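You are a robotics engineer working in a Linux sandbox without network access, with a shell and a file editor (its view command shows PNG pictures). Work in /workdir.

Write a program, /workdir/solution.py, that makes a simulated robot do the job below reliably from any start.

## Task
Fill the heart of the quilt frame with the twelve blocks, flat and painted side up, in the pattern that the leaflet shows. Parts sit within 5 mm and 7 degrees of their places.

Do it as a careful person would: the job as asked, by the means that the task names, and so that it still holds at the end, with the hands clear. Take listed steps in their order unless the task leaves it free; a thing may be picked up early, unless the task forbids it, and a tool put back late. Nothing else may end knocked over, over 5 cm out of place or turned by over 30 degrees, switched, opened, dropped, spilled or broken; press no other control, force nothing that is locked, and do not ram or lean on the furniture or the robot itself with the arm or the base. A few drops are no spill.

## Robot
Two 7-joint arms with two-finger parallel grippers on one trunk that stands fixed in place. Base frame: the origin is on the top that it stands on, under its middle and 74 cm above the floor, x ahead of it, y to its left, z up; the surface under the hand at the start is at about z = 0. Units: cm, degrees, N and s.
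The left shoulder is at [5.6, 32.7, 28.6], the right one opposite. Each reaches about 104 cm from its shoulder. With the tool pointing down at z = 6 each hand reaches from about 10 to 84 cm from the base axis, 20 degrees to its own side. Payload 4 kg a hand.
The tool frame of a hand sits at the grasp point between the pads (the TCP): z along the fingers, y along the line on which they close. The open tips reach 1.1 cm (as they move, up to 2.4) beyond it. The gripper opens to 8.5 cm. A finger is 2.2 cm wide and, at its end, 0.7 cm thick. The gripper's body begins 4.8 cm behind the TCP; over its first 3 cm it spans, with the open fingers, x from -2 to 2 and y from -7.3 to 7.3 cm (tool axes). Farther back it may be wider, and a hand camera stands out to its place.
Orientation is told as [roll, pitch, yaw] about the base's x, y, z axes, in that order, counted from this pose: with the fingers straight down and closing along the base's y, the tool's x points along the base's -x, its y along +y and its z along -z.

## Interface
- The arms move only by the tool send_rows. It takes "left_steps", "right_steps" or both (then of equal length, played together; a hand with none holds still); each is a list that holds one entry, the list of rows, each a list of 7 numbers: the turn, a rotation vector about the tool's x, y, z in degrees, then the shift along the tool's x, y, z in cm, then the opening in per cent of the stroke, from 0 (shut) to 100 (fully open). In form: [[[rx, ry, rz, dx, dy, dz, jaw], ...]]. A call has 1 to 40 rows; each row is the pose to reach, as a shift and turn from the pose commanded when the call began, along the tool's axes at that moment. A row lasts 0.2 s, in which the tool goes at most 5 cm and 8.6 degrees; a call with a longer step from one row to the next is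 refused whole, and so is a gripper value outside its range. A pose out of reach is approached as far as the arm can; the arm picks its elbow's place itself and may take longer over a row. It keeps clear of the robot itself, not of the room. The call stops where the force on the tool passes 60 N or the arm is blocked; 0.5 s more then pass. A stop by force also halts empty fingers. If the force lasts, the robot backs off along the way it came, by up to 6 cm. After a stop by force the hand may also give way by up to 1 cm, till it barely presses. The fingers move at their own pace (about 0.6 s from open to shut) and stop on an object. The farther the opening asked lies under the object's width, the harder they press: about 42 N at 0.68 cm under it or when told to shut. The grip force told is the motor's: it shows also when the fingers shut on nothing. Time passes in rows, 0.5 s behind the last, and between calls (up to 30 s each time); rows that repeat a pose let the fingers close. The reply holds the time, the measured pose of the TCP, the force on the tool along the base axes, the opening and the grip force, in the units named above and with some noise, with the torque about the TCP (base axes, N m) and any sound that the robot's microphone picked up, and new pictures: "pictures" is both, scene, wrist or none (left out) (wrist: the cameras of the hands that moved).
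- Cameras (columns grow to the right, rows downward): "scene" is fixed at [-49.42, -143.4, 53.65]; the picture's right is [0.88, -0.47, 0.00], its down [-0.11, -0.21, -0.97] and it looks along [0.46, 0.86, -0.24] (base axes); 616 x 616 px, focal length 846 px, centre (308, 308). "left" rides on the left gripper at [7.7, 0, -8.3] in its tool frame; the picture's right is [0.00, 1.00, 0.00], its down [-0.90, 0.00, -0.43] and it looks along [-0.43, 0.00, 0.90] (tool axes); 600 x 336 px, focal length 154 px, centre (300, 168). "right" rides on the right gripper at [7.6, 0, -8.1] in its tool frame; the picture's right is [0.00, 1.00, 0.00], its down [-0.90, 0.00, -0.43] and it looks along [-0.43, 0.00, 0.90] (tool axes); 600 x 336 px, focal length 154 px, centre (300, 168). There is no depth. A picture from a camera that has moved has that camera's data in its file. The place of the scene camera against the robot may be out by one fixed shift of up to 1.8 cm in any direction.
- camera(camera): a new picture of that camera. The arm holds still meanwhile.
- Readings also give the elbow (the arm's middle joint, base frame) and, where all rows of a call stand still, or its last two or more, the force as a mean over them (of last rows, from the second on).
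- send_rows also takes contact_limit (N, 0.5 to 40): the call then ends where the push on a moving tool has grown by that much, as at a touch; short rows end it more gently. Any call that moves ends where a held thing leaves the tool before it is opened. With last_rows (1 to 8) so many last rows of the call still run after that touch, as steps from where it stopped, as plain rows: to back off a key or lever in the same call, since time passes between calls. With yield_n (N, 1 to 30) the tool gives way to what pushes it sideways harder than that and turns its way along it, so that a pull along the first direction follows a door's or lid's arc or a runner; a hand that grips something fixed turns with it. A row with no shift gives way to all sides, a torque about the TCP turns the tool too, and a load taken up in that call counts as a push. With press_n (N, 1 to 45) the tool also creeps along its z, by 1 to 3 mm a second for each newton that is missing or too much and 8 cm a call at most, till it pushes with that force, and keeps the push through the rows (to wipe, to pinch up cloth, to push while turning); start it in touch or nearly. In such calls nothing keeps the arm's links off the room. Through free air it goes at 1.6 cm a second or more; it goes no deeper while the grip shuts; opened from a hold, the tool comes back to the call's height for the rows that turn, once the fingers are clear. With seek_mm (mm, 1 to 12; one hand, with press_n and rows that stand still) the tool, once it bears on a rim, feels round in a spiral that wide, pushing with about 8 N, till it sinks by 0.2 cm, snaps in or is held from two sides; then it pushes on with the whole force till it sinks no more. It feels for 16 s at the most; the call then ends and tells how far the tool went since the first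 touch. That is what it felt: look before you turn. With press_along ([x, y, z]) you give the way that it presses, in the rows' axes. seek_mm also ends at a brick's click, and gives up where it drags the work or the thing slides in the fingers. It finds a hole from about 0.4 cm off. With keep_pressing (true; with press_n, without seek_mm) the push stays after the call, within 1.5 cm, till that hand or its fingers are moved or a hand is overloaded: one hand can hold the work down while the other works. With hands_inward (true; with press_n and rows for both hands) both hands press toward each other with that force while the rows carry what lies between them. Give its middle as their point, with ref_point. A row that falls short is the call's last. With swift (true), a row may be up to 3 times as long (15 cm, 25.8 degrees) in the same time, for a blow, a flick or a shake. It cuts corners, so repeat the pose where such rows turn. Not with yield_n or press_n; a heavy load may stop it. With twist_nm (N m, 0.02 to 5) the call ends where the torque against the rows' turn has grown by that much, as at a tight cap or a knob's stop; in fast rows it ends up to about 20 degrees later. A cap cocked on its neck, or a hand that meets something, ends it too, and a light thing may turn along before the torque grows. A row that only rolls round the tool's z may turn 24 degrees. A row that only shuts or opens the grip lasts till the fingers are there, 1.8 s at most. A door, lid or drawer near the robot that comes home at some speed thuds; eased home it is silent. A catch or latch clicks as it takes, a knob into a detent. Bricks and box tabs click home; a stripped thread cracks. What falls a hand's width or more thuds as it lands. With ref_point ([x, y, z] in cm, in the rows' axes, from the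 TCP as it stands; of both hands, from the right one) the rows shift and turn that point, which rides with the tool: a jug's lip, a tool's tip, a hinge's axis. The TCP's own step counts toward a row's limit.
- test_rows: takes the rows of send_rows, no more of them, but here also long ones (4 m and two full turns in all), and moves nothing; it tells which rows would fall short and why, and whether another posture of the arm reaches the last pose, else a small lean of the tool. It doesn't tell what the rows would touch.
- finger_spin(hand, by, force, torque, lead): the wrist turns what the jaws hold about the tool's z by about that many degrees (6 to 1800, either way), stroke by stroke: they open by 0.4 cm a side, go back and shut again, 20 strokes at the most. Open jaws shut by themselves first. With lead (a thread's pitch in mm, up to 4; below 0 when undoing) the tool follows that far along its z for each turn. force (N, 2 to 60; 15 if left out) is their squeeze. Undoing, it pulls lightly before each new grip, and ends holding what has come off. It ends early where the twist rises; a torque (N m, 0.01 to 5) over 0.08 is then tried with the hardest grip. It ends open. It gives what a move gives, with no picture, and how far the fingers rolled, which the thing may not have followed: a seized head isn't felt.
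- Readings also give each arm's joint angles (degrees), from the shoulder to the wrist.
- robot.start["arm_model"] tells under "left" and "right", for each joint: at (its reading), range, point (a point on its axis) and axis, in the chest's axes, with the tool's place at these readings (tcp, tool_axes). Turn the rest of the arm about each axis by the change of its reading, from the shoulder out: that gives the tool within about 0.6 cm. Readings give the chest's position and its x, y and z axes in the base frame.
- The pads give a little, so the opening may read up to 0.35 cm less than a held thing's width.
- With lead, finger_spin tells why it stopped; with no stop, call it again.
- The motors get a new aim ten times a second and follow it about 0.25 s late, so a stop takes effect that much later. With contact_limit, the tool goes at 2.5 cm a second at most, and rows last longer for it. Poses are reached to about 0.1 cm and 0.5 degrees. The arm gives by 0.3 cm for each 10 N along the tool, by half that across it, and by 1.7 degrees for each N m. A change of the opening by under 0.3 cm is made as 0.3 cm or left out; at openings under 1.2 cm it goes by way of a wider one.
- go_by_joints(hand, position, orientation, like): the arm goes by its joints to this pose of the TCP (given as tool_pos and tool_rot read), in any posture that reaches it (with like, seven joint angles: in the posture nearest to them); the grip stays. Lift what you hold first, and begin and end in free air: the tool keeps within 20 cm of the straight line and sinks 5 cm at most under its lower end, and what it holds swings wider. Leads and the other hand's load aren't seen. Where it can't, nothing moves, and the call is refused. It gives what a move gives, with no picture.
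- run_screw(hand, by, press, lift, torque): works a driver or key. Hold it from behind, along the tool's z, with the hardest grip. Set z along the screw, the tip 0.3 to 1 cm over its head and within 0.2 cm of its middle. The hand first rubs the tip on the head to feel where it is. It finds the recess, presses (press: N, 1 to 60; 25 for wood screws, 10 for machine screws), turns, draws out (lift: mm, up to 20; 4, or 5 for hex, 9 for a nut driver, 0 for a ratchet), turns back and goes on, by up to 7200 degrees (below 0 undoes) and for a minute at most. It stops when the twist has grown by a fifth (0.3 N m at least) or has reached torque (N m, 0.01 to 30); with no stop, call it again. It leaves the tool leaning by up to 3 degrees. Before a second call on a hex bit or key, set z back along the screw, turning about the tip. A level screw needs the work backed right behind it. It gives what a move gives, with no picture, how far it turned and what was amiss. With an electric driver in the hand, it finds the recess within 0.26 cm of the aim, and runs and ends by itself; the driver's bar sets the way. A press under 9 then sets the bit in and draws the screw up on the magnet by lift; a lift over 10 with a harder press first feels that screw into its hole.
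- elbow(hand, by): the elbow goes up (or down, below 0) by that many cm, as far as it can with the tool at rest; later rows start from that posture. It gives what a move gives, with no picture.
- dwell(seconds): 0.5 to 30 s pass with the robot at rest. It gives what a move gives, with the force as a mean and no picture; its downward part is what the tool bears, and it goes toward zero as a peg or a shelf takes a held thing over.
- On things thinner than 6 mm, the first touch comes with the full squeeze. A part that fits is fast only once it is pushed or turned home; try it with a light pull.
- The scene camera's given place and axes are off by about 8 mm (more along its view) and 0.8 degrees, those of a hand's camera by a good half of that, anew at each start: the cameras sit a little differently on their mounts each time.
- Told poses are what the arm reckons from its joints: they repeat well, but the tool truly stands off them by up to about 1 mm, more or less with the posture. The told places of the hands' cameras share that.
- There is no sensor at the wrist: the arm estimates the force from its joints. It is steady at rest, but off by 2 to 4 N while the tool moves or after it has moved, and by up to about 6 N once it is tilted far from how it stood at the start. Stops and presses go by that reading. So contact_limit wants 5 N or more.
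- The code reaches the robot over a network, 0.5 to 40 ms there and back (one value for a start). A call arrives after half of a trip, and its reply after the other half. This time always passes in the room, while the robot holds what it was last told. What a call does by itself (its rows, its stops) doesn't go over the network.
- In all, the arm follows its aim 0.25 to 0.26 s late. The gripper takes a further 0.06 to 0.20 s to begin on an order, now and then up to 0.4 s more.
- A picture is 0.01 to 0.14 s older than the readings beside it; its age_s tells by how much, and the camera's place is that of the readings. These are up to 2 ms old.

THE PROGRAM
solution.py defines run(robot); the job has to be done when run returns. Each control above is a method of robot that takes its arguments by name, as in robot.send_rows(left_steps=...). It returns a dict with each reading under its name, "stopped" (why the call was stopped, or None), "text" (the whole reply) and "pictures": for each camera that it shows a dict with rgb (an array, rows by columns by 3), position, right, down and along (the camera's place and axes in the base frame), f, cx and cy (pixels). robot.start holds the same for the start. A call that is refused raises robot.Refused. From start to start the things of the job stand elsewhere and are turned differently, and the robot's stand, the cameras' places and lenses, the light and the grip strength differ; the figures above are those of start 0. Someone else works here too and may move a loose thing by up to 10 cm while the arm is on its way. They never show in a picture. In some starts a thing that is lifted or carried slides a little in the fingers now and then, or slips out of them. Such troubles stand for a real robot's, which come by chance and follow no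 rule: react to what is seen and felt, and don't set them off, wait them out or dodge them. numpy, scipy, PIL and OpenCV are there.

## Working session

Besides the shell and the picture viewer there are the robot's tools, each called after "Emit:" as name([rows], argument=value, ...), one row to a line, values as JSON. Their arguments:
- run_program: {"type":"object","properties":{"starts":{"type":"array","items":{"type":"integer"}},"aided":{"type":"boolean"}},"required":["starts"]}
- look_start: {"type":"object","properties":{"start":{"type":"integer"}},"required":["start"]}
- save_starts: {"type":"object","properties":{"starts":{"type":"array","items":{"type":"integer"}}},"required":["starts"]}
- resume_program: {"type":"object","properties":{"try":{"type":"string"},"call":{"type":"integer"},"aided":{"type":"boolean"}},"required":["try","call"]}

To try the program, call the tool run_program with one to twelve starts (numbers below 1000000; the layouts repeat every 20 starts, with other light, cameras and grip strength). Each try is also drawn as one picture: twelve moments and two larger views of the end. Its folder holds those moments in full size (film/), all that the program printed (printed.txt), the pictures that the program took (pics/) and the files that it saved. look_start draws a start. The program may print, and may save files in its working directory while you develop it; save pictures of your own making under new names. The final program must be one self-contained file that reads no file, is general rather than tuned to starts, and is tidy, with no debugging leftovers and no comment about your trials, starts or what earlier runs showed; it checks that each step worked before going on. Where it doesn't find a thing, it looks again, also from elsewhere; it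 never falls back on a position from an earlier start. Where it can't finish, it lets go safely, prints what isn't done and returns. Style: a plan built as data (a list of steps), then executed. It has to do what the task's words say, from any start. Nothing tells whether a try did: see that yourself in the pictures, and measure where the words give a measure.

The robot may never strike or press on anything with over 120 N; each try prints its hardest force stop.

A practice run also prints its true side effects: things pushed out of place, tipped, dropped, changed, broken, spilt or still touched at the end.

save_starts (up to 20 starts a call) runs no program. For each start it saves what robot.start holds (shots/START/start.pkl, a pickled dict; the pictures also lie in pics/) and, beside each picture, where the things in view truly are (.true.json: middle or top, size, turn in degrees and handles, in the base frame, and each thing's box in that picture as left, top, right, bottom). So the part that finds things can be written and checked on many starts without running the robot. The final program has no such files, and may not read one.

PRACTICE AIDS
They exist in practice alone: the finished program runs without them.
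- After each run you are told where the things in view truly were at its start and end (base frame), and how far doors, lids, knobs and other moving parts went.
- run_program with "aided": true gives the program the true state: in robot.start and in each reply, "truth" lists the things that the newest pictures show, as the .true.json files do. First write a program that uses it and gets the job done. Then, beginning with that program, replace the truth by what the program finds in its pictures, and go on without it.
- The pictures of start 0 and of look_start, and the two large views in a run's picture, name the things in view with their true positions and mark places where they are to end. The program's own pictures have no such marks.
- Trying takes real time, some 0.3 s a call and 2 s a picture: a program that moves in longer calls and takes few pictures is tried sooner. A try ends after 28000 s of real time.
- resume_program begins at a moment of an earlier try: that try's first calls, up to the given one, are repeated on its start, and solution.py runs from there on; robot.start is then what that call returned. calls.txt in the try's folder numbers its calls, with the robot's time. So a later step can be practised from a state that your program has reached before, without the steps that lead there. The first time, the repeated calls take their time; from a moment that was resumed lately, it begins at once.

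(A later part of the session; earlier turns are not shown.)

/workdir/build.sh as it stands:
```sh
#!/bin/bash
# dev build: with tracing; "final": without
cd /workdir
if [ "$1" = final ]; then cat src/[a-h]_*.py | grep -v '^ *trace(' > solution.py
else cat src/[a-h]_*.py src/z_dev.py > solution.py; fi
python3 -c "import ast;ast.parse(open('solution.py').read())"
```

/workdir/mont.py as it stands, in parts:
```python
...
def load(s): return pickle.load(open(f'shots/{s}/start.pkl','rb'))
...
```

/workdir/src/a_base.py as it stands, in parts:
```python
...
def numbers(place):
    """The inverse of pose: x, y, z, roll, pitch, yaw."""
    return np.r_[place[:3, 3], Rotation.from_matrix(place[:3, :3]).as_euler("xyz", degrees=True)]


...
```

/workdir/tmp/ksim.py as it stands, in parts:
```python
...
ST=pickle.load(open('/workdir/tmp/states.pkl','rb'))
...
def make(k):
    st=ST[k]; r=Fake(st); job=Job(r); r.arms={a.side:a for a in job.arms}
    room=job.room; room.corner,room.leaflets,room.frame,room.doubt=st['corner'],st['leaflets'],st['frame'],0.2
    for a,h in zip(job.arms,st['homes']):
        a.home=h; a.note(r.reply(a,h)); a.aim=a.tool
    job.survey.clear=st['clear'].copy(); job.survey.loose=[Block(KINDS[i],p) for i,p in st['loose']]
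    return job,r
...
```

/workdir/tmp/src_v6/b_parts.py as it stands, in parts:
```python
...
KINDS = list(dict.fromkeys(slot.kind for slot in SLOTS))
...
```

```bash
cd /workdir; cat src/h_job.py
```

```text
# ---------------------------------------------------------------- the job

ROUNDS = 30         # of work on one slot
SETBACKS = 7        # that are borne on one slot
OVER_BARE_TABLE = Room.CLUTTER + 0.6     # the hand may go this much lower than planned where nothing lies
SQUEEZE = 1.0       # the fingers are told to shut this far under a block's width


class Job:
    """The handling of the blocks."""

    def __init__(self, robot):
        self.room = Room()
        left, right = self.arms = [Arm(robot, side, self.room) for side in ("left", "right")]
        left.other, right.other = right, left
        self.survey = Survey(self.room, self.arms)
        self.setbacks, self.easings = 0, Counter()

    # -------- taking and putting

    def gauge(self, arm, block):
        """From over a block, feel its top and go back; tell how much too high the hand has it in this posture."""
        over, opening = arm.aim, arm.jaw * JAW
        high = self.press(arm, touching(block.kind.top(block.place), over))
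        trace("gauge", arm.side, "%.2f" % (arm.offset - high), "lean %.0f" % slope(over @ DOWN), arm.tool[:2, 3])
        high = arm.learn_height(high) if abs(high) < 0.6 else 0
        arm.steer(lifted(arm.aim, 1), over, step=1)
        arm.set_opening(opening)
        return high

    def pick(self, arm, grip, place):
        """From over a block, take it and lift it."""
        kind, low = grip.kind, grip.low(place)
        stopped = arm.steer(low @ pose(z=-1.5)) or arm.steer(low, step=0.3, contact_limit=8)
        if not stopped:
            arm.set_opening(grip.width - SQUEEZE)
        width = arm.opening
        trace("gripped", width, numbers(between(low, arm.tool)))
        if stopped or abs(width - grip.width) > 0.3:
            self.survey.strays.append(Stray(kind, place[:2, 3]))
            self.let_go(arm, grip.width + SPARE)
            raise Trouble(stopped or f"the fingers shut to {width} cm on the {kind.name} block")
        # A square is counted so that its x axis runs between the fingers, like that of the others.
        turn = max(kind.turns, key=lambda turn: abs((turn @ grip.place)[1, 1]))
        arm.load, arm.trail = Grip(kind, turn @ grip.place, grip.width, grip.cost), []
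        arm.rise()

    def fetch(self, block, move):
        """Take a loose block over the move's target; tell whether it lay as the move expected."""
        arm, grip = move.arm, move.grip
        trace("fetch", grip.kind.name, arm.side, "lean %.0f" % slope(grip.place @ DOWN), "cost %.0f" % move.cost, move.over_source.round(), move.over_target.round())
        arm.set_opening(grip.width + SPARE)
        arm.travel(move.over_source)
        block = self.survey.look_again(arm, block)
        if block is None:
            return False
        high = self.gauge(arm, block)
        block = self.survey.look_again(arm, block)
        if block is None or not grip.fits(block.place, self.survey.relief(block)):
            return False
        self.survey.loose.remove(block)
        self.pick(arm, grip, lifted(block.place, high))
        arm.travel(move.over_target, move.way)
        return True

    @staticmethod
    def let_go(arm, opening):
        """Open the fingers and draw them back."""
        arm.load = None
        arm.set_opening(opening)
        arm.steer(arm.aim @ pose(z=-1.8), step=0.6)

    def set_down(self, arm, target):
        """From over a target on the table, put the block in the fingers there."""
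        grip = arm.load
        arm.steer(lifted(grip.low(grip.kind.like(target, grip.block(arm.tool))), -0.1), step=0.3, contact_limit=6)
        place = grip.block(arm.tool)
        trace("set down", grip.kind.name, numbers(place))
        self.let_go(arm, grip.width + SPARE)
        if slope(place) < 3 and place[2, 3] < THICK + 0.3:
            self.survey.loose.append(Block(grip.kind, level(place, THICK)))
        else:
            self.survey.strays.append(Stray(grip.kind, place[:2, 3]))
        arm.rise()

    def places_on_table(self, kind, near, count):
        spots = self.survey.free_spots(max(kind.radius + 1.5, 5), near[:2, 3], count)
        return [pose(*spot, yaw=yaw) for spot in spots for yaw in range(0, 360, 45)]

    def stands(self, kind, near, count):
        """Poses in which to let a block go on free spots, all raised by OVER_BARE_TABLE, and their costs."""
        choices = list(itertools.product(self.places_on_table(kind, near, count), attitudes_of(kind)))
        return ([lifted(place @ lean, OVER_BARE_TABLE) for place, (lean, _) in choices],
                [cost for _, (_, cost) in choices])

    def put_away(self, arm):
        """Put the block in the fingers on a free spot of the table, as nearly flat as the grip allows."""
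        grip = arm.load
        stands, costs = map(np.array, self.stands(grip.kind, grip.block(arm.tool), 4))
        handy = [i for i, stand in enumerate(stands) if slope(grip.low(stand) @ DOWN) < 65]
        stands, costs = stands[handy], costs[handy]
        which, joints, awkward = arm.options(list(map(grip.high, stands)), list(map(grip.low, stands)))
        for i in np.argsort(costs[which] + awkward + 0.5 * effort(joints, arm.joints))[:120:10]:
            with suppress(NoWay):
                arm.travel(joints[i])
                return self.set_down(arm, lifted(stands[which[i]], -OVER_BARE_TABLE))
        raise NoWay(f"there is no free spot for the {grip.kind.name} block")

    # -------- sliding with the fingertips

    def prepare_slide(self, kind, place, shifts):
        """Take a hand over the end of the first of a block's shifts that one can make; give arm, touch and shift."""
        for arm, joints, touch, shift in itertools.islice(slides_of(self.arms, kind, place, shifts), 60):
            with suppress(NoWay):
                arm.set_opening(0)
                arm.travel(joints)
                return arm, touch, shift
        raise NoWay("no hand gets at the block")

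    @staticmethod
    def press(arm, touch):
        """Lower the shut fingertips on a block; tell how much higher than expected they meet it, -inf if they don't."""
        arm.set_opening(0)
        met = (arm.steer(lifted(touch, 1.0), step=0.5, contact_limit=8)
               or arm.steer(lifted(touch, -0.8), step=0.12, contact_limit=8))
        trace("press %.2f" % (arm.tool[2, 3] - touch[2, 3]))
        return arm.tool[2, 3] - touch[2, 3] if met else -np.inf

    def slide(self, arm, touch, shift):
        """From over the end of a block's shift, reach for it, move it along under the fingertips and lift them."""
        entry = arm.aim
        stopped = arm.steer(between(shift, entry), step=0.5, contact_limit=10)
        if not stopped and (high := self.press(arm, touch)) > -np.inf:
            pressing = lifted(touch, high - 0.3)
            arm.steer(pressing, step=0.15)
            for stage in np.linspace(pressing, shift @ pressing, 2 + int(apart(pressing, shift @ pressing) / 7.5))[1:]:
                if arm.steer(stage, step=0.2, contact_limit=20):
                    break
        trace("slid", (arm.tool - touch)[:3, 3])
        arm.steer(lifted(arm.aim, 1.5), entry, step=0.75)

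    def shifts_into_the_open(self, kind, place, relief):
        """The straight ways to slide a block, first those after which it lies handiest, in front of the arms."""
        columns = np.concatenate([arm.chain.column for arm in self.arms])
        points, top = carried(place, kind.skin), kind.top(place)

        def openness(points):
            return np.minimum(self.room.distance(points), ball_distance(points, columns))

        def overlap(points):
            return np.maximum(relief.level(points) - points[..., 2] - 0.25, 0).mean(-1).max()

        def ease(place):
            if slope(place) > 10:
                grips = any_grips_of(kind, place, relief)[::3]
            else:
                grips = [grip for grip in grips_of(kind, (0, 20, -20, 42)) if grip.fits(place, relief)]
            highs, lows = [grip.high(place) for grip in grips], [grip.low(place) for grip in grips]
            ways = [arm.options(highs, lows) for arm in self.arms]
            return min([700] + [grips[i].cost + cost for which, _, costs in ways for i, cost in zip(which, costs)])

        scored = []
        for way, length in itertools.product(raised(COMPASS[::5], 0), (1.5, 4, 8, 14)):
            swept = points + np.linspace(0.5, length, 12)[:, None, None] * way
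            if (overlap(swept) <= overlap(points) + 0.002 and self.room.on_table(swept).all()
                    and openness(swept).min() > min(openness(points).min(), 1) - 0.1):
                shift = pose(*length * way)
                headroom = min(openness(top[None] + length * way + [0, 0, 9])[0], 14)
                behind = max(columns[0, 0] + 12 - top[0] - length * way[0], 0)
                scored.append((ease(shift @ place) - 8 * headroom + 100 * behind + 3 * length, shift))
        return [shift for _, shift in sorted(scored, key=lambda entry: entry[0])]

    def draw_out(self, block):
        """Slide a loose block that the fingers can't get around into the open."""
        kind, place = block.kind, block.place
        shifts = self.shifts_into_the_open(kind, place, self.survey.relief(block))
        arm, touch, shift = self.prepare_slide(kind, place, shifts)
        self.slide(arm, touch, shift)
        self.survey.loose.remove(block)
        self.survey.strays.append(Stray(kind, (shift @ place)[:2, 3]))

    # -------- laying

    @staticmethod
    def measure_load(arm, view):
        """See that the block sits in the fingers as it was taken, and take up what little it is off."""
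        grip = arm.load
        seen = fit(view, grip.kind, grip.block(arm.tool), (0.025, 0.02, 0.05, 0.1, 0.5, 0.3), view.hidden(margin=3))
        trace("load", numbers(between(grip.block(arm.tool), seen.place)), "agree %.2f" % seen.agreement(), seen.edges.sought)
        if seen.agreement() < 0.6:
            raise Trouble(f"the {grip.kind.name} block has slid in the fingers")
        grip.place = between(seen.place, arm.tool)

    def insert(self, arm, slot):
        """From over its slot, lower the block in the fingers beside the laid ones, push it up to them and sink it."""
        kind, grip, survey = slot.kind, arm.load, self.survey
        for eagerness in (1, 1.4, 0.6):
            view = arm.look()
            if (frame := survey.sight_frame(view)) is None:
                survey.find_frame_again()
                raise Trouble("the frame is not where it was")
            self.measure_load(arm, view)
            survey.check_laid(view, frame)
            if survey.strays:
                raise Trouble("a block in the frame lies amiss")
            turn = between(frame @ slot.place, kind.like(frame @ slot.place, grip.block(arm.tool)))
            laid = [other.kind.lying(place) for other, place in survey.laid.items()]
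            first, second, last = (frame @ place @ turn for place in (*way_in(slot, laid, eagerness), slot.place))
            if not arm.reaches(grip.low(last)):
                raise Trouble(f"the hand can't lay the {kind.name} block from here")
            deep = all(grip.fits(place, survey.relief()) for place in (second, last))
            height = 0.04 if deep else min(grip.bite + 0.08, RIM - FLOOR - 0.1)
            over_rim = RIM - FLOOR + 0.3
            arm.steer(grip.low(lifted(first, THICK + 0.4)), step=0.5)
            stopped = arm.steer(grip.low(lifted(first, over_rim)), step=0.25, contact_limit=7)
            if not stopped:
                arm.steer(grip.low(lifted(second, over_rim)), step=0.15, contact_limit=7)
                stopped = arm.steer(grip.low(lifted(second, height)), step=0.15, contact_limit=7)
            trace("insert", slot.name, "bite %.2f height %.2f" % (grip.bite, height), "miss", numbers(between(lifted(second, height), grip.block(arm.tool))), stopped)
            if not stopped or grip.block(arm.tool)[2, 3] < last[2, 3] + height + 0.05:
                break
            arm.rise()
        else:
            raise Trouble(f"the {slot.name} block meets something on its way in")
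        if deep:
            arm.steer(grip.low(lifted(last, height)), step=0.1, contact_limit=7)
        place = level(between(frame, grip.block(arm.tool) @ np.linalg.inv(turn)), FLOOR + THICK)
        survey.laid[slot] = place
        self.let_go(arm, grip.width + 0.6)
        self.press_home(arm, slot, frame @ place)

    def press_home(self, arm, slot, place):
        """Press on a block in its slot, and feel and see whether it lies flat there."""
        high = self.press(arm, touching(slot.kind.top(place), arm.aim))
        arm.rise(2)
        arm.set_opening(slot.kind.width + SPARE)
        if not -0.6 < high < 0.25:
            return self.survey.distrust(slot)
        view = arm.look()
        if (frame := self.survey.sight_frame(view)) is None:
            return self.survey.find_frame_again()
        self.survey.check_laid(view, frame)

    def easiest(self, moves):
        """The easiest of the moves for which the way is free; after each setback, another one."""
        moves = sorted(moves, key=lambda move: move.cost)[:12]
        skipped = self.setbacks % max(len(moves), 1)
        return next((move for move in moves[skipped:] + moves[:skipped] if move.way), None)

    def moves_into(self, slot, source, relief):
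        grips = [grip for grip in grips_of(slot.kind, LAYING_TILTS) if grip.fits(source, relief)]
        return moves_of(self.arms, grips, source, [self.room.frame @ slot.place @ turn for turn in slot.kind.turns])

    def staging_move(self, block, slot, most):
        """A move to a free spot, from which the block gets to its slot at no more than that cost; or None."""
        relief = self.survey.relief(block)
        grips = [grip for grip in grips_of(block.kind) if grip.fits(block.place, relief)]
        targets = [lifted(place, THICK) for place in self.places_on_table(block.kind, block.place, 4)]
        best = {}
        for move in moves_of(self.arms, grips, block.place, targets):
            best.setdefault(id(move.target), move)
        moves = []
        for move in list(best.values())[:16]:
            onward = self.moves_into(slot, move.target, relief)
            if onward and onward[0].cost < most:
                move.cost += onward[0].cost
                moves.append(move)
        return self.easiest(moves)

    def advance(self, slot):
        """Bring a block into the slot, or else to where it can be taken there from."""
        blocks = self.survey.find(slot.kind)
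        sources = {move: block for block in blocks
                   for move in self.moves_into(slot, block.place, self.survey.relief(block))}
        move = self.easiest(sources)
        block = sources.get(move, blocks[self.setbacks % len(blocks)])
        cost = move.cost if move else np.inf
        if cost > 220 and (staging := self.staging_move(block, slot, cost - 80)):
            if self.fetch(block, staging):
                self.set_down(staging.arm, staging.target)
        elif not move:
            self.draw_out(block)
        elif self.fetch(block, move):
            self.insert(move.arm, slot)

    # -------- putting right

    def retrieve(self, stray):
        """Bring a stray one stage nearer to lying flat, in its slot or on the table."""
        kind, survey = stray.kind, self.survey
        place = survey.locate(stray)
        trace("stray", kind.name, stray.spot, None if place is None else numbers(place))
        if place is None:
            survey.lost += [stray] * survey.lacks(kind)
            return survey.strays.remove(stray)
        stray.spot = kind.top(place)[:2]
        for slot in (slot for slot in SLOTS if slot.kind is kind and slot not in survey.laid):
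            goal = kind.like(self.room.frame @ slot.place, place)
            aligned, sunk = np.trace(between(goal, place)) > 3.85, place[2, 3] < goal[2, 3] + 1.2
            if aligned and sunk and apart(place, goal) < 2 and self.easings[slot] < 3:
                self.easings[slot] += 1
                return self.ease_in(stray, slot, place, goal)
        relief = survey.relief()
        move = self.easiest(moves_of(self.arms, any_grips_of(kind, place, relief), place, *self.stands(kind, place, 1)))
        if not move:
            shifts = self.shifts_into_the_open(kind, place, relief)
            return self.slide(*self.prepare_slide(kind, place, shifts))
        trace("retrieve", move.arm.side, "width", move.grip.width, "lean %.0f" % slope(move.grip.low(place) @ DOWN), "to", numbers(move.target), "cost %.0f" % move.cost)
        move.arm.set_opening(move.grip.width + SPARE)
        move.arm.travel(move.over_source)
        survey.strays.remove(stray)
        self.pick(move.arm, move.grip, place)
        move.arm.travel(move.over_target, move.way)
        self.set_down(move.arm, lifted(move.target, -OVER_BARE_TABLE))

    def ease_in(self, stray, slot, place, goal):
        """Slide a block that lies partly in its slot home, a little farther where it hangs on an edge."""
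        kind = slot.kind
        downhill = unit(place[:2, 2]) * 0.2 if slope(place) > 2 else (0, 0)
        shift = pose(*downhill) @ level(goal, 0) @ np.linalg.inv(level(place @ pose(z=-THICK), 0))
        arm, touch, shift = self.prepare_slide(kind, place, [shift])
        self.slide(arm, touch, shift)
        self.survey.strays.remove(stray)
        self.survey.laid[slot] = slot.place
        self.press_home(arm, slot, goal)

    # -------- the steps of the plan

    def lay(self, slot):
        """Fill a slot, and put right whatever goes wrong on the way."""
        self.setbacks, self.easings = 0, Counter()
        for _ in range(ROUNDS):
            holding = [arm for arm in self.arms if arm.load]
            empty = [due for due in SLOTS[:SLOTS.index(slot) + 1] if due not in self.survey.laid]
            try:
                if holding:
                    self.put_away(holding[0])
                elif self.survey.strays:
                    self.retrieve(self.survey.strays[-1])
                elif empty:
                    self.advance(empty[0])
                else:
                    return
            except Slipped as slip:
                print(f"Setback: {slip}.")
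                self.survey.strays.append(Stray(slip.kind, slip.spot))
            except Trouble as trouble:
                print(f"Setback: {trouble}.")
                self.survey.recall_lost()
                self.setbacks += 1
                if self.setbacks > SETBACKS:
                    raise
                for arm in self.arms if isinstance(trouble, NoWay) else ():
                    with suppress(Trouble):
                        arm.go_home()
        raise Trouble("it doesn't come to lie in its slot")

    def check_pattern(self):
        for _ in range(3):
            if self.survey.inspect():
                return
            self.lay(SLOTS[-1])
        raise Trouble("not all blocks are seen to lie in their slots")

    def clear_hands(self):
        """Put down whatever the hands hold, and take them away from the work."""
        for arm in self.arms:
            with suppress(Trouble):
                if arm.load:
                    self.put_away(arm)
            with suppress(Trouble):
                if arm.load:
                    self.set_down(arm, level(arm.load.block(arm.tool), THICK))
            arm.rise(3)
        for arm in self.arms:
            with suppress(NoWay):
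                arm.go_home()


def run(robot):
    job = Job(robot)
    survey, (left, right) = job.survey, job.arms
    plan = [("size up the room", survey.size_up_room),
            ("calibrate the right camera", survey.calibrate_camera, right),
            ("calibrate the left camera", survey.calibrate_camera, left),
            ("find the frame and the blocks", survey.take_stock),
            *[(f"lay the {slot.name} block", job.lay, slot) for slot in SLOTS],
            ("check the pattern", job.check_pattern),
            ("take the hands away", job.clear_hands)]
    for done, (name, step, *arguments) in enumerate(plan):
        try:
            step(*arguments)
        except Exception as trouble:        # whatever it is, the hands have to let go safely
            print(f"Could not {name}: {trouble}.")
            print("Not done: " + "; ".join([name] + [later for later, *_ in plan[done + 1:-1]]) + ".")
            with suppress(Trouble):
                job.clear_hands()
            return
    print("All twelve blocks lie in the heart.")
```

```bash
cd /workdir; export OMP_NUM_THREADS=1 OPENBLAS_NUM_THREADS=1; cat src/d_arm.py src/e_motion.py; sed -n 1,134p src/a_base.py
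```

```text
# ---------------------------------------------------------------- the arms

FINGERTIP = 2.35    # beyond the TCP, at the openings used here
SHUT_FINGERTIP = 2.39
JAW = 0.0852        # the opening for each per cent of the stroke
# Balls that cover an arm: (from joint, to joint, share of the way, shift along the first joint's axis, radius).
LINK_BALLS = np.array(
    [(1, 3, 0, shift, 5.0) for shift in (-2.3, 2.3)]
    + [(1, 3, share, 0, radius) for share, radius in ((0.2, 5.8), (0.35, 5.2), (0.5, 4.9), (0.65, 5.2), (0.8, 5.8))]
    + [(3, 5, 0, shift, 5.0) for shift in (-2.3, 2.3)]
    + [(3, 5, share, 0, radius) for share, radius in ((0.25, 5.5), (0.45, 4.7), (0.63, 4.1), (0.8, 4.4))]
    + [(5, 6, 0, shift, 4.1) for shift in (-1.8, 1.8)])
# Balls that cover a hand, its camera and its half-open fingers: tool x, y, z and radius.
HAND_BALLS = np.array(
    [(0, 0, -26, 4.5), (0, 0, -22, 4.1), (0, 0, -18, 4.1), (0, 0, -14.5, 4.1), (0, 0, -11, 4.1), (-4, 0, -10, 2.3)]
    + [(x, side * y, z, radius)
       for x, y, z, radius in [(8.2, 1.0, -9.7, 2.4), (5.5, 3.0, -15.1, 2.4), (0, 4.2, -7.0, 2.4),
                               (0, 4.4, -3.5, 2.3), (0, 3.2, -0.6, 1.4), (0, 2.5, 1.3, 1.1)]
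       for side in (-1, 1)])
SHUTTING = np.outer([0] * 12 + [-2, 2, -2.4, 2.4, -2.3, 2.3], [0, 1, 0])    # how far they come in as the fingers shut
RADII = np.r_[LINK_BALLS[:, 4], HAND_BALLS[:, 3]]
UPPER_ARM, BEYOND_FOREARM, BUT_FINGERS = slice(7), slice(13, None), slice(-4)


def twists(matrices):
    """The z, y, z Euler angles of rotation matrices, with the middle one positive."""
    m = matrices
    return np.stack([np.arctan2(m[:, 1, 2], m[:, 0, 2]), np.arccos(np.clip(m[:, 2, 2], -1, 1)),
                     np.arctan2(m[:, 2, 1], -m[:, 2, 0])], 1)


class Chain:
    """The kinematics of one arm, for many postures at once."""

    def __init__(self, model, chest):
        self.at = np.array(model["at"], float)
        self.low, self.high = np.array(model["range"], float).T
        self.points = np.array(model["point"]) + chest
        self.axes = unit(np.array(model["axis"], float))
        self.cross = np.array([np.cross(np.eye(3), axis) for axis in self.axes])
        self.tool = pose(*(np.array(model["tcp"]) + chest))
        self.tool[:3, :3] = Rotation.from_matrix(np.array(model["tool_axes"]).T).as_matrix()
        upright, points, axes = (part[0] for part in self.forward(np.zeros(7)))
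        self.upright = upright[:3, :3]
        self.signs = np.sign(axes[:, 1] + axes[:, 2])
        self.shoulder = np.r_[points[0, :2], points[1, 2]]
        self.upper, self.fore, self.hand = np.diff([*points[[1, 3, 5], 2], upright[2, 3]])
        self.column = np.array([(*self.shoulder[:2], z, 5.2) for z in np.linspace(1, self.shoulder[2] - 5, 6)])

    def forward(self, joints):
        """Tool poses, and a point on each joint's axis with that axis."""
        angle = np.radians(np.atleast_2d(joints) - self.at)[:, :, None, None]
        turns = np.eye(3) + np.sin(angle) * self.cross + (1 - np.cos(angle)) * (self.cross @ self.cross)
        moved = np.tile(np.eye(4), (len(angle), 1, 1))
        points, axes = [], []
        for i in range(7):
            points.append(moved[:, :3, :3] @ self.points[i] + moved[:, :3, 3])
            axes.append(moved[:, :3, :3] @ self.axes[i])
            moved[:, :3, :3] = moved[:, :3, :3] @ turns[:, i]
            moved[:, :3, 3] = points[-1] - moved[:, :3, :3] @ self.points[i]
        return moved @ self.tool, np.stack(points, 1), np.stack(axes, 1)

    def follow(self, joints, goals):
        """The nearest postures that reach the goals, as rows would find them, and which of them do."""
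        joints = np.array(joints, float, ndmin=2)
        for _ in range(5):
            tools, points, axes = self.forward(joints)
            miss = np.c_[goals[..., :3, 3] - tools[:, :3, 3],
                         15 * np.cross(tools[:, :3, :3], goals[..., :3, :3], axis=-2).sum(2)]
            rates = np.concatenate([np.cross(axes, tools[:, None, :3, 3] - points), 30 * axes], 2)
            step = rates @ np.linalg.solve(rates.transpose(0, 2, 1) @ rates + 0.05 * np.eye(6), miss[:, :, None])
            joints += np.clip(np.degrees(step[:, :, 0]), -20, 20)
        return joints, np.linalg.norm(miss, axis=1) < 0.05

    def postures(self, goals, swivels=range(-90, 91, 15)):
        """Postures for each goal, with the elbow swung to either side: the goals' indices and the joints."""
        goals = np.reshape(goals, (-1, 4, 4))
        wrist = goals[:, :3, 3] - self.hand * goals[:, :3, 2] - self.shoulder
        cosine = ((wrist ** 2).sum(1) - self.upper ** 2 - self.fore ** 2) / (2 * self.upper * self.fore)
        which = np.repeat(np.flatnonzero(abs(cosine) < 0.97), len(swivels))
        swivel = np.radians(np.resize(swivels, len(which)))[:, None]
        bend, ahead = np.arccos(cosine[which])[:, None], unit(wrist[which])
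        aside = unit(np.cross([0, 0, 1], ahead))
        hinge = np.cos(swivel) * aside + np.sin(swivel) * np.cross(ahead, aside)
        rise = np.arctan2(self.fore * np.sin(bend), self.upper + self.fore * np.cos(bend))
        links = [np.cos(a) * ahead + np.sin(a) * np.cross(ahead, hinge) for a in (rise, rise - bend)]
        upper, fore = (np.stack([np.cross(hinge, link), hinge, link], 2) for link in links)
        hand = fore.transpose(0, 2, 1) @ goals[which, :3, :3] @ self.upright.T
        angles = np.degrees(np.c_[twists(upper), bend, twists(hand)])
        angles = np.r_[angles, angles * [1, -1, 1, 1, 1, 1, 1] + [180, 0, 180, 0, 0, 0, 0]]
        which, joints = np.tile(which, 2), (angles * self.signs + 180) % 360 - 180
        keep = self.slack(joints) > 0
        joints, reached = self.follow(joints[keep], goals[which[keep]])
        reached &= self.slack(joints) > 3
        return which[keep][reached], joints[reached]

    def slack(self, joints):
        """How far the postures are from the nearest joint limit."""
        return np.minimum(joints - self.low, self.high - joints).min(-1)

    def balls(self, joints, shut=False):
        """The centres of the balls that cover the arm in each posture, and the tool's poses."""
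        tools, points, axes = self.forward(joints)
        first, second = LINK_BALLS[:, :2].T.astype(int)
        share, shift = LINK_BALLS[:, 2:3], LINK_BALLS[:, 3:4]
        links = points[:, first] * (1 - share) + points[:, second] * share + axes[:, first] * shift
        hand = (HAND_BALLS[:, :3] - shut * SHUTTING) @ tools[:, :3, :3].transpose(0, 2, 1) + tools[:, None, :3, 3]
        return np.concatenate([links, hand], 1), tools


def box_distance(points, middle, half):
    beyond = abs(points - middle) - half
    return np.linalg.norm(np.maximum(beyond, 0), axis=-1) + np.minimum(beyond.max(-1), 0)


def ball_distance(centres, balls):
    """From each centre to the nearest surface of the balls (x, y, z, radius)."""
    return (cdist(centres.reshape(-1, 3), balls[:, :3]) - balls[:, 3]).min(1).reshape(centres.shape[:-1])


class Room:
    """The things that the arms have to keep clear of, as the pictures show them."""
    # The rail on the left wall and its two pegs, as boxes (middle, half sizes) from the table's corner.
    RAIL = [((-50, -1, 46), (31, 1, 4.3)), ((-28.6, -5, 46.3), (1.4, 5.5, 1.3)), ((-70.8, -5, 46.3), (1.8, 6, 1.5))]
    MAST_FOOT = ((-1, 0, 5), (9.5, 4.6, 5.5))
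    MAST = np.array([(-0.33 * up, 0, 10 + up, 3.0) for up in range(0, 80, 4)])
    BEHIND = -18        # nothing is known of the room behind this x
    TABLE_DEPTH = 78    # from the back wall, but for a margin
    CLUTTER = 2.6       # no loose thing on the table is higher

    def __init__(self):
        self.corner, self.leaflets, self.frame = None, [], None
        self.doubt = 1.0

    def bodies(self):
        """The convex things that can hide a block."""
        frame = [] if self.frame is None else [carried(self.frame, FRAME.corners)]
        return frame + [leaflet_corners(foot) for foot in self.leaflets]

    def distance(self, points):
        """To the walls, the rail, the leaflets and the robot's mast."""
        distances = [(self.corner - points[..., :2]).min(-1), points[..., 0] - self.BEHIND]
        distances += [box_distance(points - np.r_[self.corner, 0], *box) for box in self.RAIL]
        for foot in self.leaflets:
            x, y, z = np.moveaxis(carried(np.linalg.inv(foot), points), -1, 0)
            face = (z * SHEET_LEAN - x * SHEET_HEIGHT) / np.hypot(SHEET_LEAN, SHEET_HEIGHT)
            beyond = np.stack([np.max([face, z - SHEET_HEIGHT, x - SHEET_DEPTH], 0), abs(y) - SHEET_WIDTH / 2], -1)
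            distances.append(np.linalg.norm(np.maximum(beyond, 0), axis=-1) + np.minimum(beyond.max(-1), 0))
        return np.min([np.min(distances, 0) - self.doubt, box_distance(points, *self.MAST_FOOT),
                       ball_distance(points, self.MAST)], 0)

    def on_table(self, points):
        beyond = points[..., :2] - self.corner
        return (beyond[..., 0] > -self.TABLE_DEPTH) & (beyond.max(-1) < 0)

    def height(self, points):
        """Over the things that lie on the table."""
        height = points[..., 2] - self.CLUTTER
        if self.frame is None:
            return height
        return np.minimum(height, box_distance(carried(np.linalg.inv(self.frame), points), 0, [*BORDER[2], RIM]))


MARGIN = 2.0        # to everything, on the way
CRUISE = 5.1        # the hand and its load stay above this level on the way
EFFORT = np.array([1, 1, 0.7, 0.8, 0.4, 0.5, 0.25])
# Detours are sought by shifting the tool and by nudging the joints.
SHIFTS = np.array(list(itertools.product((-6, 0, 6), (-6, 0, 6), (0, 3, 9))))
NUDGES = np.random.default_rng(0).normal(size=(130, 7)) * [35, 16, 35, 14, 0, 0, 0]


def effort(first, second):
    return np.linalg.norm((first - second) * EFFORT, axis=-1)


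def swung(joints):
    """How far the elbow is swung to the side."""
    return np.minimum(abs(joints[:, 2]), 180 - abs(joints[:, 2])) * abs(np.sin(np.radians(joints[:, 1])))


def ends_of(tools, load, shut=False):
    """The corners of the fingertips and of the block between them, for each pose of the tool."""
    ends = raised(rectangle(1.1, 0.8 if shut else 3.2), FINGERTIP)
    if load:
        ends = np.r_[ends, carried(load.block(np.eye(4)), load.kind.corners)]
    return ends @ tools[:, :3, :3].transpose(0, 2, 1) + tools[:, None, :3, 3]


class Arm:
    """One arm with its hand and camera: where it may go, and the calls that take it there.

    One arm works at a time; the other waits in its home posture.
    """

    def __init__(self, robot, side, room):
        self.robot, self.side, self.room = robot, side, room
        self.chain = Chain(robot.start["arm_model"][side], np.array(robot.start["chest position"]))
        self.other = None
        self.load = None        # the grip on the block in the fingers
        self.jaw = 100.0
        self.offset = 0.0       # how much higher than told the hand truly stands, as the mean of so many feels
        self.feels = 0
        self.note(robot.start)
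        self.aim = self.tool    # the pose last commanded
        self.home = self.joints
        self.trail = []         # the postures that it has come through since it last took a block
        self.camera = Camera(between(self.tool, told_place(robot.start["pictures"][side])))
        self.first_view = View(robot.start["pictures"][side], self.camera, self.opening)
        self.stops = self.postures_over(range(12, 60, 10), range(-72, 80, 12), (13, 25))

    # -------- planning

    def postures_over(self, *grid):
        return self.chain.postures([pose(*spot) @ DOWN for spot in itertools.product(*grid)], range(-75, 76, 25))[1]

    def body(self, joints):
        """Balls (x, y, z, radius) that cover the arm and its column in that posture."""
        return np.r_[self.chain.column, np.c_[self.chain.balls(joints)[0][0], RADII]]

    def clearance(self, joints, others, load=None, shut=False):
        """For each posture: the least gap to the room and the other balls, and the lowest level of fingers and load."""
        centres, tools = self.chain.balls(joints, shut)
        gaps = np.minimum(self.room.distance(centres), ball_distance(centres, others) - 1) - RADII
        gaps[:, BUT_FINGERS] = np.minimum(gaps, self.room.height(centres) - RADII)[:, BUT_FINGERS]
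        hand = centres[:, BEYOND_FOREARM]
        to_upper_arm = np.linalg.norm(hand[:, :, None] - centres[:, None, UPPER_ARM], axis=-1) - RADII[UPPER_ARM]
        own = np.minimum(ball_distance(hand, self.chain.column), to_upper_arm.min(2)) - RADII[BEYOND_FOREARM]
        ends = ends_of(tools, load, shut)
        beside = np.minimum(self.room.distance(ends), ball_distance(ends, np.r_[others, self.chain.column]))
        return np.c_[gaps, own, beside].min(1), ends[..., 2].min(1)

    def passable(self, firsts, lasts, others, load=None, ends=None):
        """Whether the joints can go straight from the first postures to the last; near the ends, less room will do."""
        firsts, lasts = np.broadcast_arrays(np.atleast_2d(firsts), lasts)
        counts = (effort(firsts, lasts) / 2).astype(int) + 2
        joints = np.concatenate([np.linspace(a, b, n) for a, b, n in zip(firsts, lasts, counts)])
        gaps, levels = self.clearance(joints, others, load)
        least_gap, least_level = MARGIN, CRUISE
        if ends is not None:
            end_gaps, end_levels = self.clearance(ends, others, load)
            least_gap = np.minimum(MARGIN, (end_gaps + 0.03 * effort(joints[:, None], ends)).min(1))
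            least_level = min(CRUISE, end_levels.min() - 0.1)
        return np.logical_and.reduceat((gaps > least_gap - 0.2) & (levels > least_level), np.cumsum(counts) - counts)

    def attainable(self, joints):
        """Leave out postures that take a joint nearly all round, or the upper arm through a blocked vertical."""
        upright = self.chain.shoulder + np.outer(np.arange(0, self.chain.upper, 3), [0, 0, 1])
        blocked = self.room.distance(upright).min() < RADII[UPPER_ARM].max() + 1 + MARGIN
        return (abs(joints - self.home)[:, [0, 2]].max(1) < 200) & ~(blocked & (joints[:, 1] * self.joints[1] < 0))

    def working_postures(self):
        levels = self.chain.forward(self.stops)[0][:, 2, 3]
        low = self.stops[(swung(self.stops) < 30) & (levels < 15) & self.attainable(self.stops)]
        return low[self.clearance(low, self.other.chain.column)[0] > MARGIN]

    def choose_home(self):
        """Choose a posture that is little in the other arm's way, and from which this one gets to its work easily."""
        others = self.other.body(self.other.joints)
        y = self.chain.shoulder[1]
        homes = self.postures_over(range(4, 50, 9), y + np.sign(y) * np.arange(-12, 40, 10), (28, 42, 56))
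        homes[:, 6] = self.joints[6]
        gap = self.clearance(homes, others)[0]
        homes, gap = (values[(gap > MARGIN) & self.attainable(homes)] for values in (homes, gap))
        needed = self.other.chain.balls(self.other.working_postures())[0][:, ::2]
        crowding = [np.clip(8 - (ball_distance(needed, self.body(home)) - RADII[::2]).min(1), 0, 8).mean()
                    for home in homes]
        costs = (300 * np.array(crowding) + 0.4 * effort(homes, self.joints) + 0.5 * swung(homes)
                 + 8 * np.maximum(5 - gap, 0) + np.maximum(25 - self.chain.slack(homes), 0))
        best, working = np.argsort(costs)[:40], self.working_postures()
        for i in best:
            nearest = working[np.argsort(effort(working, homes[i]))[:12]]
            costs[i] -= 120 * np.sqrt(self.passable(homes[i], nearest, self.other.chain.column).mean())
        reachable = (home for home in homes[np.argsort(costs)[:8]] if self.route(self.joints, home, others))
        self.home = next(reachable, self.joints)

    def options(self, goals, *onward, shut=False):
        """The postures at the goals from which rows get on to the onward poses: each one's goal, joints and cost.

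        Shut fingers need less room in the onward poses.
        """
        others = self.other.body(self.other.home)
        which, joints = self.chain.postures(goals)
        gap, slack, later = self.clearance(joints, others)[0], self.chain.slack(joints), joints
        for poses in onward:
            later, reached = self.chain.follow(later, np.reshape(poses, (-1, 4, 4))[which])
            gap = np.where(reached, np.minimum(gap, self.clearance(later, others, shut=shut)[0]), -1)
            slack = np.minimum(slack, self.chain.slack(later))
        cost = 14 * np.maximum(3.5 - gap, 0) ** 2 + 0.4 * np.maximum(18 - slack, 0) ** 2 + 0.3 * swung(joints)
        good = (gap > 0.6) & (slack > 5) & self.attainable(joints)
        return which[good], joints[good], cost[good]

    def touchable(self, goals):
        """Which of the goals the hand can stand at with its fingers shut."""
        which, joints = self.chain.postures(goals)
        return np.unique(which[self.clearance(joints, self.other.body(self.other.home), shut=True)[0] > 0.6])

    def route(self, start, goal, others, load=None):
        """Postures between which the joints can go straight from the start to the goal, or None."""
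        def passable(firsts, lasts):
            return self.passable(firsts, lasts, others, load, np.array([start, goal]))

        def first_passable(ways):
            ways = ways[np.argsort(effort(ways[:, 1:], ways[:, :-1]).sum(1))[:200]]
            for some in np.split(ways, range(20, len(ways), 20)):
                for leg in range(ways.shape[1] - 1):
                    some = some[passable(some[:, leg], some[:, leg + 1])] if len(some) else some
                if len(some):
                    return list(some[0, 1:])
            return None

        def free_stops(near, count):
            tool = self.chain.forward(near)[0][0]
            nudged = near + NUDGES
            moved = np.tile(tool, (len(nudged), 1, 1))
            moved[:, :3, 3] = self.chain.forward(nudged)[0][:, :3, 3]
            moved[:len(SHIFTS), :3, 3], nudged[:len(SHIFTS)] = tool[:3, 3] + SHIFTS, near
            beside, reached = self.chain.follow(nudged, moved)
            stops = np.r_[beside[reached], np.c_[self.stops[:, :6], np.full(len(self.stops), near[6])]]
            stops = stops[np.argsort(effort(stops, near))[:4 * count]]
            return stops[(self.clearance(stops, others, load)[0] > MARGIN) & (self.chain.slack(stops) > 3)][:count]

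        def length(way):
            return effort(np.array([start, *way[:-1]]), way).sum()

        if self.clearance(goal, others, load)[0][0] < 0.3:
            return None
        if passable(start, goal)[0]:
            return [goal]
        outs, middles, ins = (free_stops(near, 120) for near in (start, (start + goal) / 2, goal))
        ways = [first_passable(np.array([(start, stop, goal) for stop in np.r_[outs, middles, ins]]).reshape(-1, 3, 7))]
        if len(outs) and len(ins) and not (ways[0] and length(ways[0]) < 1.3 * effort(start, goal) + 20):
            pairs = itertools.product(outs[passable(start, outs)], ins[passable(goal, ins)])
            ways.append(first_passable(np.array([(start, *pair, goal) for pair in pairs]).reshape(-1, 4, 7)))
        return min((way for way in ways if way), key=length, default=None)

    def legs(self, start, goal):
        """The joints' straight way between two postures, in parts along which the tool goes nearly straight too."""
        path = self.chain.forward(np.linspace(start, goal, 13))[0][:, :3, 3]
        bulge = np.linalg.norm(path - np.linspace(path[0], path[-1], 13), axis=1).max()
        if bulge < 12 and path[:, 2].min() > path[[0, -1], 2].min() - 3:
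            return [goal]
        return self.legs(start, (start + goal) / 2) + self.legs((start + goal) / 2, goal)

    def reaches(self, goal):
        """Whether rows can take the tool to a goal nearby."""
        joints, reached = self.chain.follow(self.joints, goal)
        gap = self.clearance(joints, self.other.body(self.other.joints))[0]
        return reached[0] and self.chain.slack(joints)[0] > 1 and gap[0] > -0.5

    # -------- moving

    def note(self, reply):
        self.joints = np.array(reply[f"{self.side}_joint angles"], float)
        self.tool = lifted(pose(*reply[f"{self.side}_tool_pos"], *reply[f"{self.side}_tool_rot"]) @ DOWN, self.offset)
        self.opening = reply[f"{self.side}_gripper_width"]

    def learn_height(self, high):
        """Correct the hand's height by a face that it has met that much too high; give the part that remains."""
        self.feels += 1
        by = -high / self.feels
        self.offset += by
        self.tool, self.aim = lifted(self.tool, by), lifted(self.aim, by)
        # The camera's calibration has made up for that much till now.
        self.camera.error = between(self.camera.mount, lifted(self.camera.mount, by)) @ self.camera.error
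        return high + by

    def look(self):
        view = View(self.robot.camera(camera=self.side)["pictures"][self.side], self.camera, self.opening, self.offset)
        self.tool = view.tool
        return view

    def order(self, goal, control, arguments):
        """Call a control that takes the tool to the goal; tell why it stopped early, or None.

        A call that is stopped only for a block that has been let go, or whose loss is known, is made again.
        """
        for _ in range(2):
            try:
                reply = control(**arguments())
            except self.robot.Refused as refusal:
                raise NoWay(f"the {self.side} arm refuses a move: {refusal}") from None
            self.note(reply)
            stopped = reply["stopped"]
            self.aim = self.tool if stopped else goal
            if self.load and self.opening < self.load.width - 0.45:
                lost, self.load = self.load, None
                raise Slipped(lost.kind, lost.block(self.tool)[:2, 3])
            if not (stopped and "left the tool" in stopped):
                break
        return stopped

    def go_home(self):
        """Go to the home posture; as long as no way there is found, go back the way it came."""
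        while effort(self.joints, self.home) > 12 and not self.go(self.home):
            if not self.trail:
                raise NoWay(f"the {self.side} arm finds no way back")
            trace("back", self.side, self.trail[-1].round())
            self.swing(self.trail.pop())

    def travel(self, goal, known=None):
        """Go to a posture through free air, once the other arm is out of the way."""
        self.other.go_home()
        if not self.go(goal, known):
            raise NoWay(f"the {self.side} arm finds no free way")

    def go(self, goal, known=None):
        """Go to a posture by a way found now, else by the known one; tell whether there was a way."""
        self.rise()
        way = self.route(self.joints, goal, self.other.body(self.other.joints), self.load) or known or []
        for joints in [joints for leg in zip([self.joints, *way], way) for joints in self.legs(*leg)]:
            self.trail.append(self.joints)
            self.swing(joints)
        return bool(way)

    def swing(self, goal, halvings=3):
        """Go straight by the joints; in parts, where the robot refuses the whole."""
        aim = self.chain.forward(goal)[0][0]
        place = numbers(aim @ DOWN).tolist()
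        arguments = dict(hand=self.side, position=place[:3], orientation=place[3:], like=goal.tolist())
        try:
            if stopped := self.order(lifted(aim, self.offset), self.robot.go_by_joints, lambda: arguments):
                raise Trouble(stopped)
        except NoWay:
            if not halvings:
                raise
            for part in ((self.joints + goal) / 2, goal):
                self.swing(part, halvings - 1)

    def rise(self, spare=0.6):
        """Lift the fingers and their load to where they pass over everything on the table."""
        lack = CRUISE + spare - ends_of(self.aim[None], self.load)[..., 2].min()
        if lack > 0.5 and (stopped := self.steer(lifted(self.aim, lack), step=1.5)):
            raise Trouble(stopped)

    def steer(self, *goals, step=2.0, rest=0, **limits):
        """Take the tool along straight lines through the goals; tell why it stopped early, or None."""
        def arguments():
            rows = [np.zeros(6)]
            for goal in goals:
                move = between(self.aim, goal)
                row = np.r_[Rotation.from_matrix(move[:3, :3]).as_rotvec(degrees=True), move[:3, 3]]
                turn, shift = np.split(row - rows[-1], 2)
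                count = int(max(np.linalg.norm(turn) / 5, np.linalg.norm(shift) / step)) + 1
                rows += list(np.linspace(rows[-1], row, count + 1)[1:])
            rows = rows[1:] + rows[-1:] * rest
            return {f"{self.side}_steps": [[[*row.tolist(), self.jaw] for row in rows]], **limits}

        return self.order(goals[-1], self.robot.send_rows, arguments)

    def set_opening(self, opening):
        """Open or shut the fingers where the hand stands."""
        jaw = float(np.clip(opening / JAW, 0, 100))
        if jaw != self.jaw:
            self.jaw = jaw
            self.steer(self.aim, rest=3)
"""Fill the heart of the quilt frame with the twelve blocks, in the leaflet's pattern.

The hands' cameras are calibrated on the spot and find the room, the frame and the blocks. Block by block, a hand takes
one by its upper edge, sinks it beside the laid ones, presses it home and looks at it. A block that has slipped, has
been moved or lies amiss is found again and put right. The plan is at the end, in run.
"""
import itertools
from collections import Counter
from contextlib import suppress
from dataclasses import dataclass
from functools import cached_property

import cv2
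import numpy as np
from scipy.ndimage import map_coordinates
from scipy.spatial.distance import cdist
from scipy.spatial.transform import Rotation

# ---------------------------------------------------------------- geometry (cm, degrees, 4 x 4 poses)

DOWN = np.diag([-1.0, 1.0, -1.0, 1.0])


class Trouble(Exception):
    """A step did not work; the message says what was seen or felt."""


class NoWay(Trouble):
    """An arm can't get there; nothing was touched."""


class Slipped(Trouble):
    """A block has left the fingers, about over that spot."""

    def __init__(self, kind, spot):
        super().__init__(f"the {kind.name} block has left the fingers")
        self.kind, self.spot = kind, spot


def unit(vectors):
    return vectors / np.linalg.norm(vectors, axis=-1, keepdims=True)


def pose(x=0.0, y=0.0, z=0.0, roll=0.0, pitch=0.0, yaw=0.0):
    result = np.eye(4)
    result[:3, :3] = Rotation.from_euler("xyz", [roll, pitch, yaw], degrees=True).as_matrix()
    result[:3, 3] = x, y, z
    return result


def numbers(place):
    """The inverse of pose: x, y, z, roll, pitch, yaw."""
    return np.r_[place[:3, 3], Rotation.from_matrix(place[:3, :3]).as_euler("xyz", degrees=True)]


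def lifted(place, by):
    return pose(z=by) @ place


def level(place, z):
    """The same x, y and yaw, lying flat at the level z."""
    x, y, _, _, _, yaw = numbers(place)
    return pose(x, y, z, yaw=yaw)


def slope(place):
    """The angle between a pose's z axis and the vertical."""
    return np.degrees(np.arccos(np.clip(place[2, 2], -1, 1)))


def apart(first, second):
    return np.linalg.norm(first[:2, 3] - second[:2, 3])


def between(first, second):
    """The second pose in the axes of the first."""
    return np.linalg.solve(first, second)


def carried(place, points):
    return points @ place[:3, :3].T + place[:3, 3]


def raised(points, z):
    return np.concatenate([points, np.full((*np.shape(points)[:-1], 1), z)], -1)


def normals_of(outline):
    """The outward normals of the sides of an anticlockwise outline."""
    return unit(np.roll(outline, -1, 0) - outline) @ [[0, -1], [1, 0]]


def grown(outline, by):
    normals = normals_of(outline)
    before = np.roll(normals, 1, 0)
    return outline + by * (normals + before) / (1 + (normals * before).sum(1, keepdims=True))


def separation(outline, other, shifts=np.zeros((1, 2))):
    """The gap between two convex outlines, below zero where they overlap, for each shift of the first."""
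    axes = np.r_[normals_of(other), -normals_of(outline)]
    return ((outline @ axes.T).min(0) - (other @ axes.T).max(0) + shifts @ axes.T).max(1)


def run_within(outline, points, ways):
    """How far each point can go its way before it leaves the convex outline."""
    normals = normals_of(outline)
    return (((outline - points[:, None]) * normals).sum(-1) / np.maximum(ways @ normals.T, 1e-6)).min(1)


def centre_of(outline):
    moments = cv2.moments(outline.astype(np.float32))
    return np.array([moments["m10"], moments["m01"]]) / max(moments["m00"], 1e-6)


def rectangle(half_x, half_y):
    return np.array([(-1, -1), (1, -1), (1, 1), (-1, 1)]) * [half_x, half_y]


def prism(outline, low, high):
    return np.r_[raised(outline, low), raised(outline, high)]


def solve(misses, spread):
    """The parameters, each about its spread or less, that make the misses small; outliers count little."""
    spread = np.array(spread, float)
    values = np.zeros(len(spread))
    for tolerance in (30, 8, 3, 1.5, 1, 1):
        miss = misses(values)
        rates = np.stack([(misses(values + step) - miss) * 1e4 for step in np.eye(len(values)) * 1e-4], 1)
        weighted = rates.T / (1 + (miss / tolerance) ** 2)
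        firmness = weighted @ rates + np.diag(spread ** -2)
        values -= np.linalg.solve(firmness, weighted @ miss + values / spread ** 2)
    return values, np.sqrt(np.diag(np.linalg.inv(firmness)))
```

```bash
cd /workdir; export OMP_NUM_THREADS=1 OPENBLAS_NUM_THREADS=1; cat > tmp/k7.py <<'EOF'
__name__='x'
exec(open('/workdir/tmp/ksim.py').read())
cs={c[4]:c for c in pickle.load(open('/workdir/tmp/cases.pkl','rb'))}
c=cs[104]
job,r=make(c[0])
print('corner',job.room.corner,'frame',numbers(job.room.frame))
print('leaflets',job.room.leaflets)
print('column',job.arms[0].chain.column)
for i,p in ST[c[0]]['loose']: print(KINDS[i].name,numbers(p)[[0,1,5]])
print('others',[(KINDS[i].name,numbers(p)[[0,1,5]]) for i,p in c[3]])
print(numbers(c[2]))
EOF
python3 -B tmp/k7.py
```

```text
corner [75.  49.8] frame [ 39.2   7.3   0.    0.    0.  -90.3]
leaflets [array([[ 1. ,  0. ,  0. , 54. ],
       [ 0. ,  1. ,  0. ,  5.2],
       [ 0. ,  0. ,  1. ,  0. ],
       [ 0. ,  0. ,  0. ,  1. ]]), array([[  1. ,   0. ,   0. ,  54. ],
       [  0. ,   1. ,   0. , -72.8],
       [  0. ,   0. ,   1. ,   0. ],
       [  0. ,   0. ,   0. ,   1. ]])]
column [[ 6.  33.   1.   5.2]
 [ 6.  33.   5.5  5.2]
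 [ 6.  33.  10.   5.2]
 [ 6.  33.  14.5  5.2]
 [ 6.  33.  19.   5.2]
 [ 6.  33.  23.6  5.2]]
teal wide slant [ 52.   34.3 175.7]
pink slim slant [ 56.1 -21.8 124.3]
red short wedge [46.8 42.6 91.1]
red short wedge [ 21.  -26.  -23.8]
pink long wedge [ 34.3 -31.  103.7]
red square [  50.9  -32.3 -157.1]
pink slim slant [25.4 34.6 78.1]
white square [ 33.  -11.9  53.6]
white square [ 37.   41.2 141. ]
pink long wedge [39.4 25.1  2.8]
red square [ 15.5  24.9 132.1]
teal wide slant [15.7 -4.7 23.1]
others [('teal wide slant', array([ 52. ,  34.3, 175.7])), ('pink slim slant', array([ 56.1, -21.8, 124.3])), ('red short wedge', array([46.8, 42.6, 91.1])), ('red short wedge', array([ 21. , -26. , -23.8])), ('pink slim slant', array([25.4, 34.6, 78.1])), ('teal wide slant', array([15.7, -4.7, 23.1]))]
[ 33.3  44.8   1.8   0.    0.  152.8]
```

```bash
cd /workdir; pkill -f ksim.py; ./build.sh final; python3 tmp/lint.py; awk 'length>120' solution.py | wc -l; grep -n "trace(" solution.py; grep -n "open(\|pickle\|truth\|\.save\|imwrite" solution.py; wc -l solution.py; cp solution.py tmp/final_037.py; rm -rf tmp/src_v7; cp -r src tmp/src_v7; md5sum solution.py
```

```text
unused def run
unused arg edges eye
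0
251:        return max((place @ turn for turn in self.turns), key=lambda same: np.trace(between(same, other)))
611:            turn = max(seen.shape.turns, key=lambda turn: np.trace(between(starts[i] @ turn, seen.place)))
1978:            aligned, sunk = np.trace(between(goal, place)) > 3.85, place[2, 3] < goal[2, 3] + 1.2
1824:    def shifts_into_the_open(self, kind, place, relief):
1858:        shifts = self.shifts_into_the_open(kind, place, self.survey.relief(block))
1985:            shifts = self.shifts_into_the_open(kind, place, relief)
2077 solution.py
c1de5cdeb1e9ddf92a30987c294b9a61  solution.py
```

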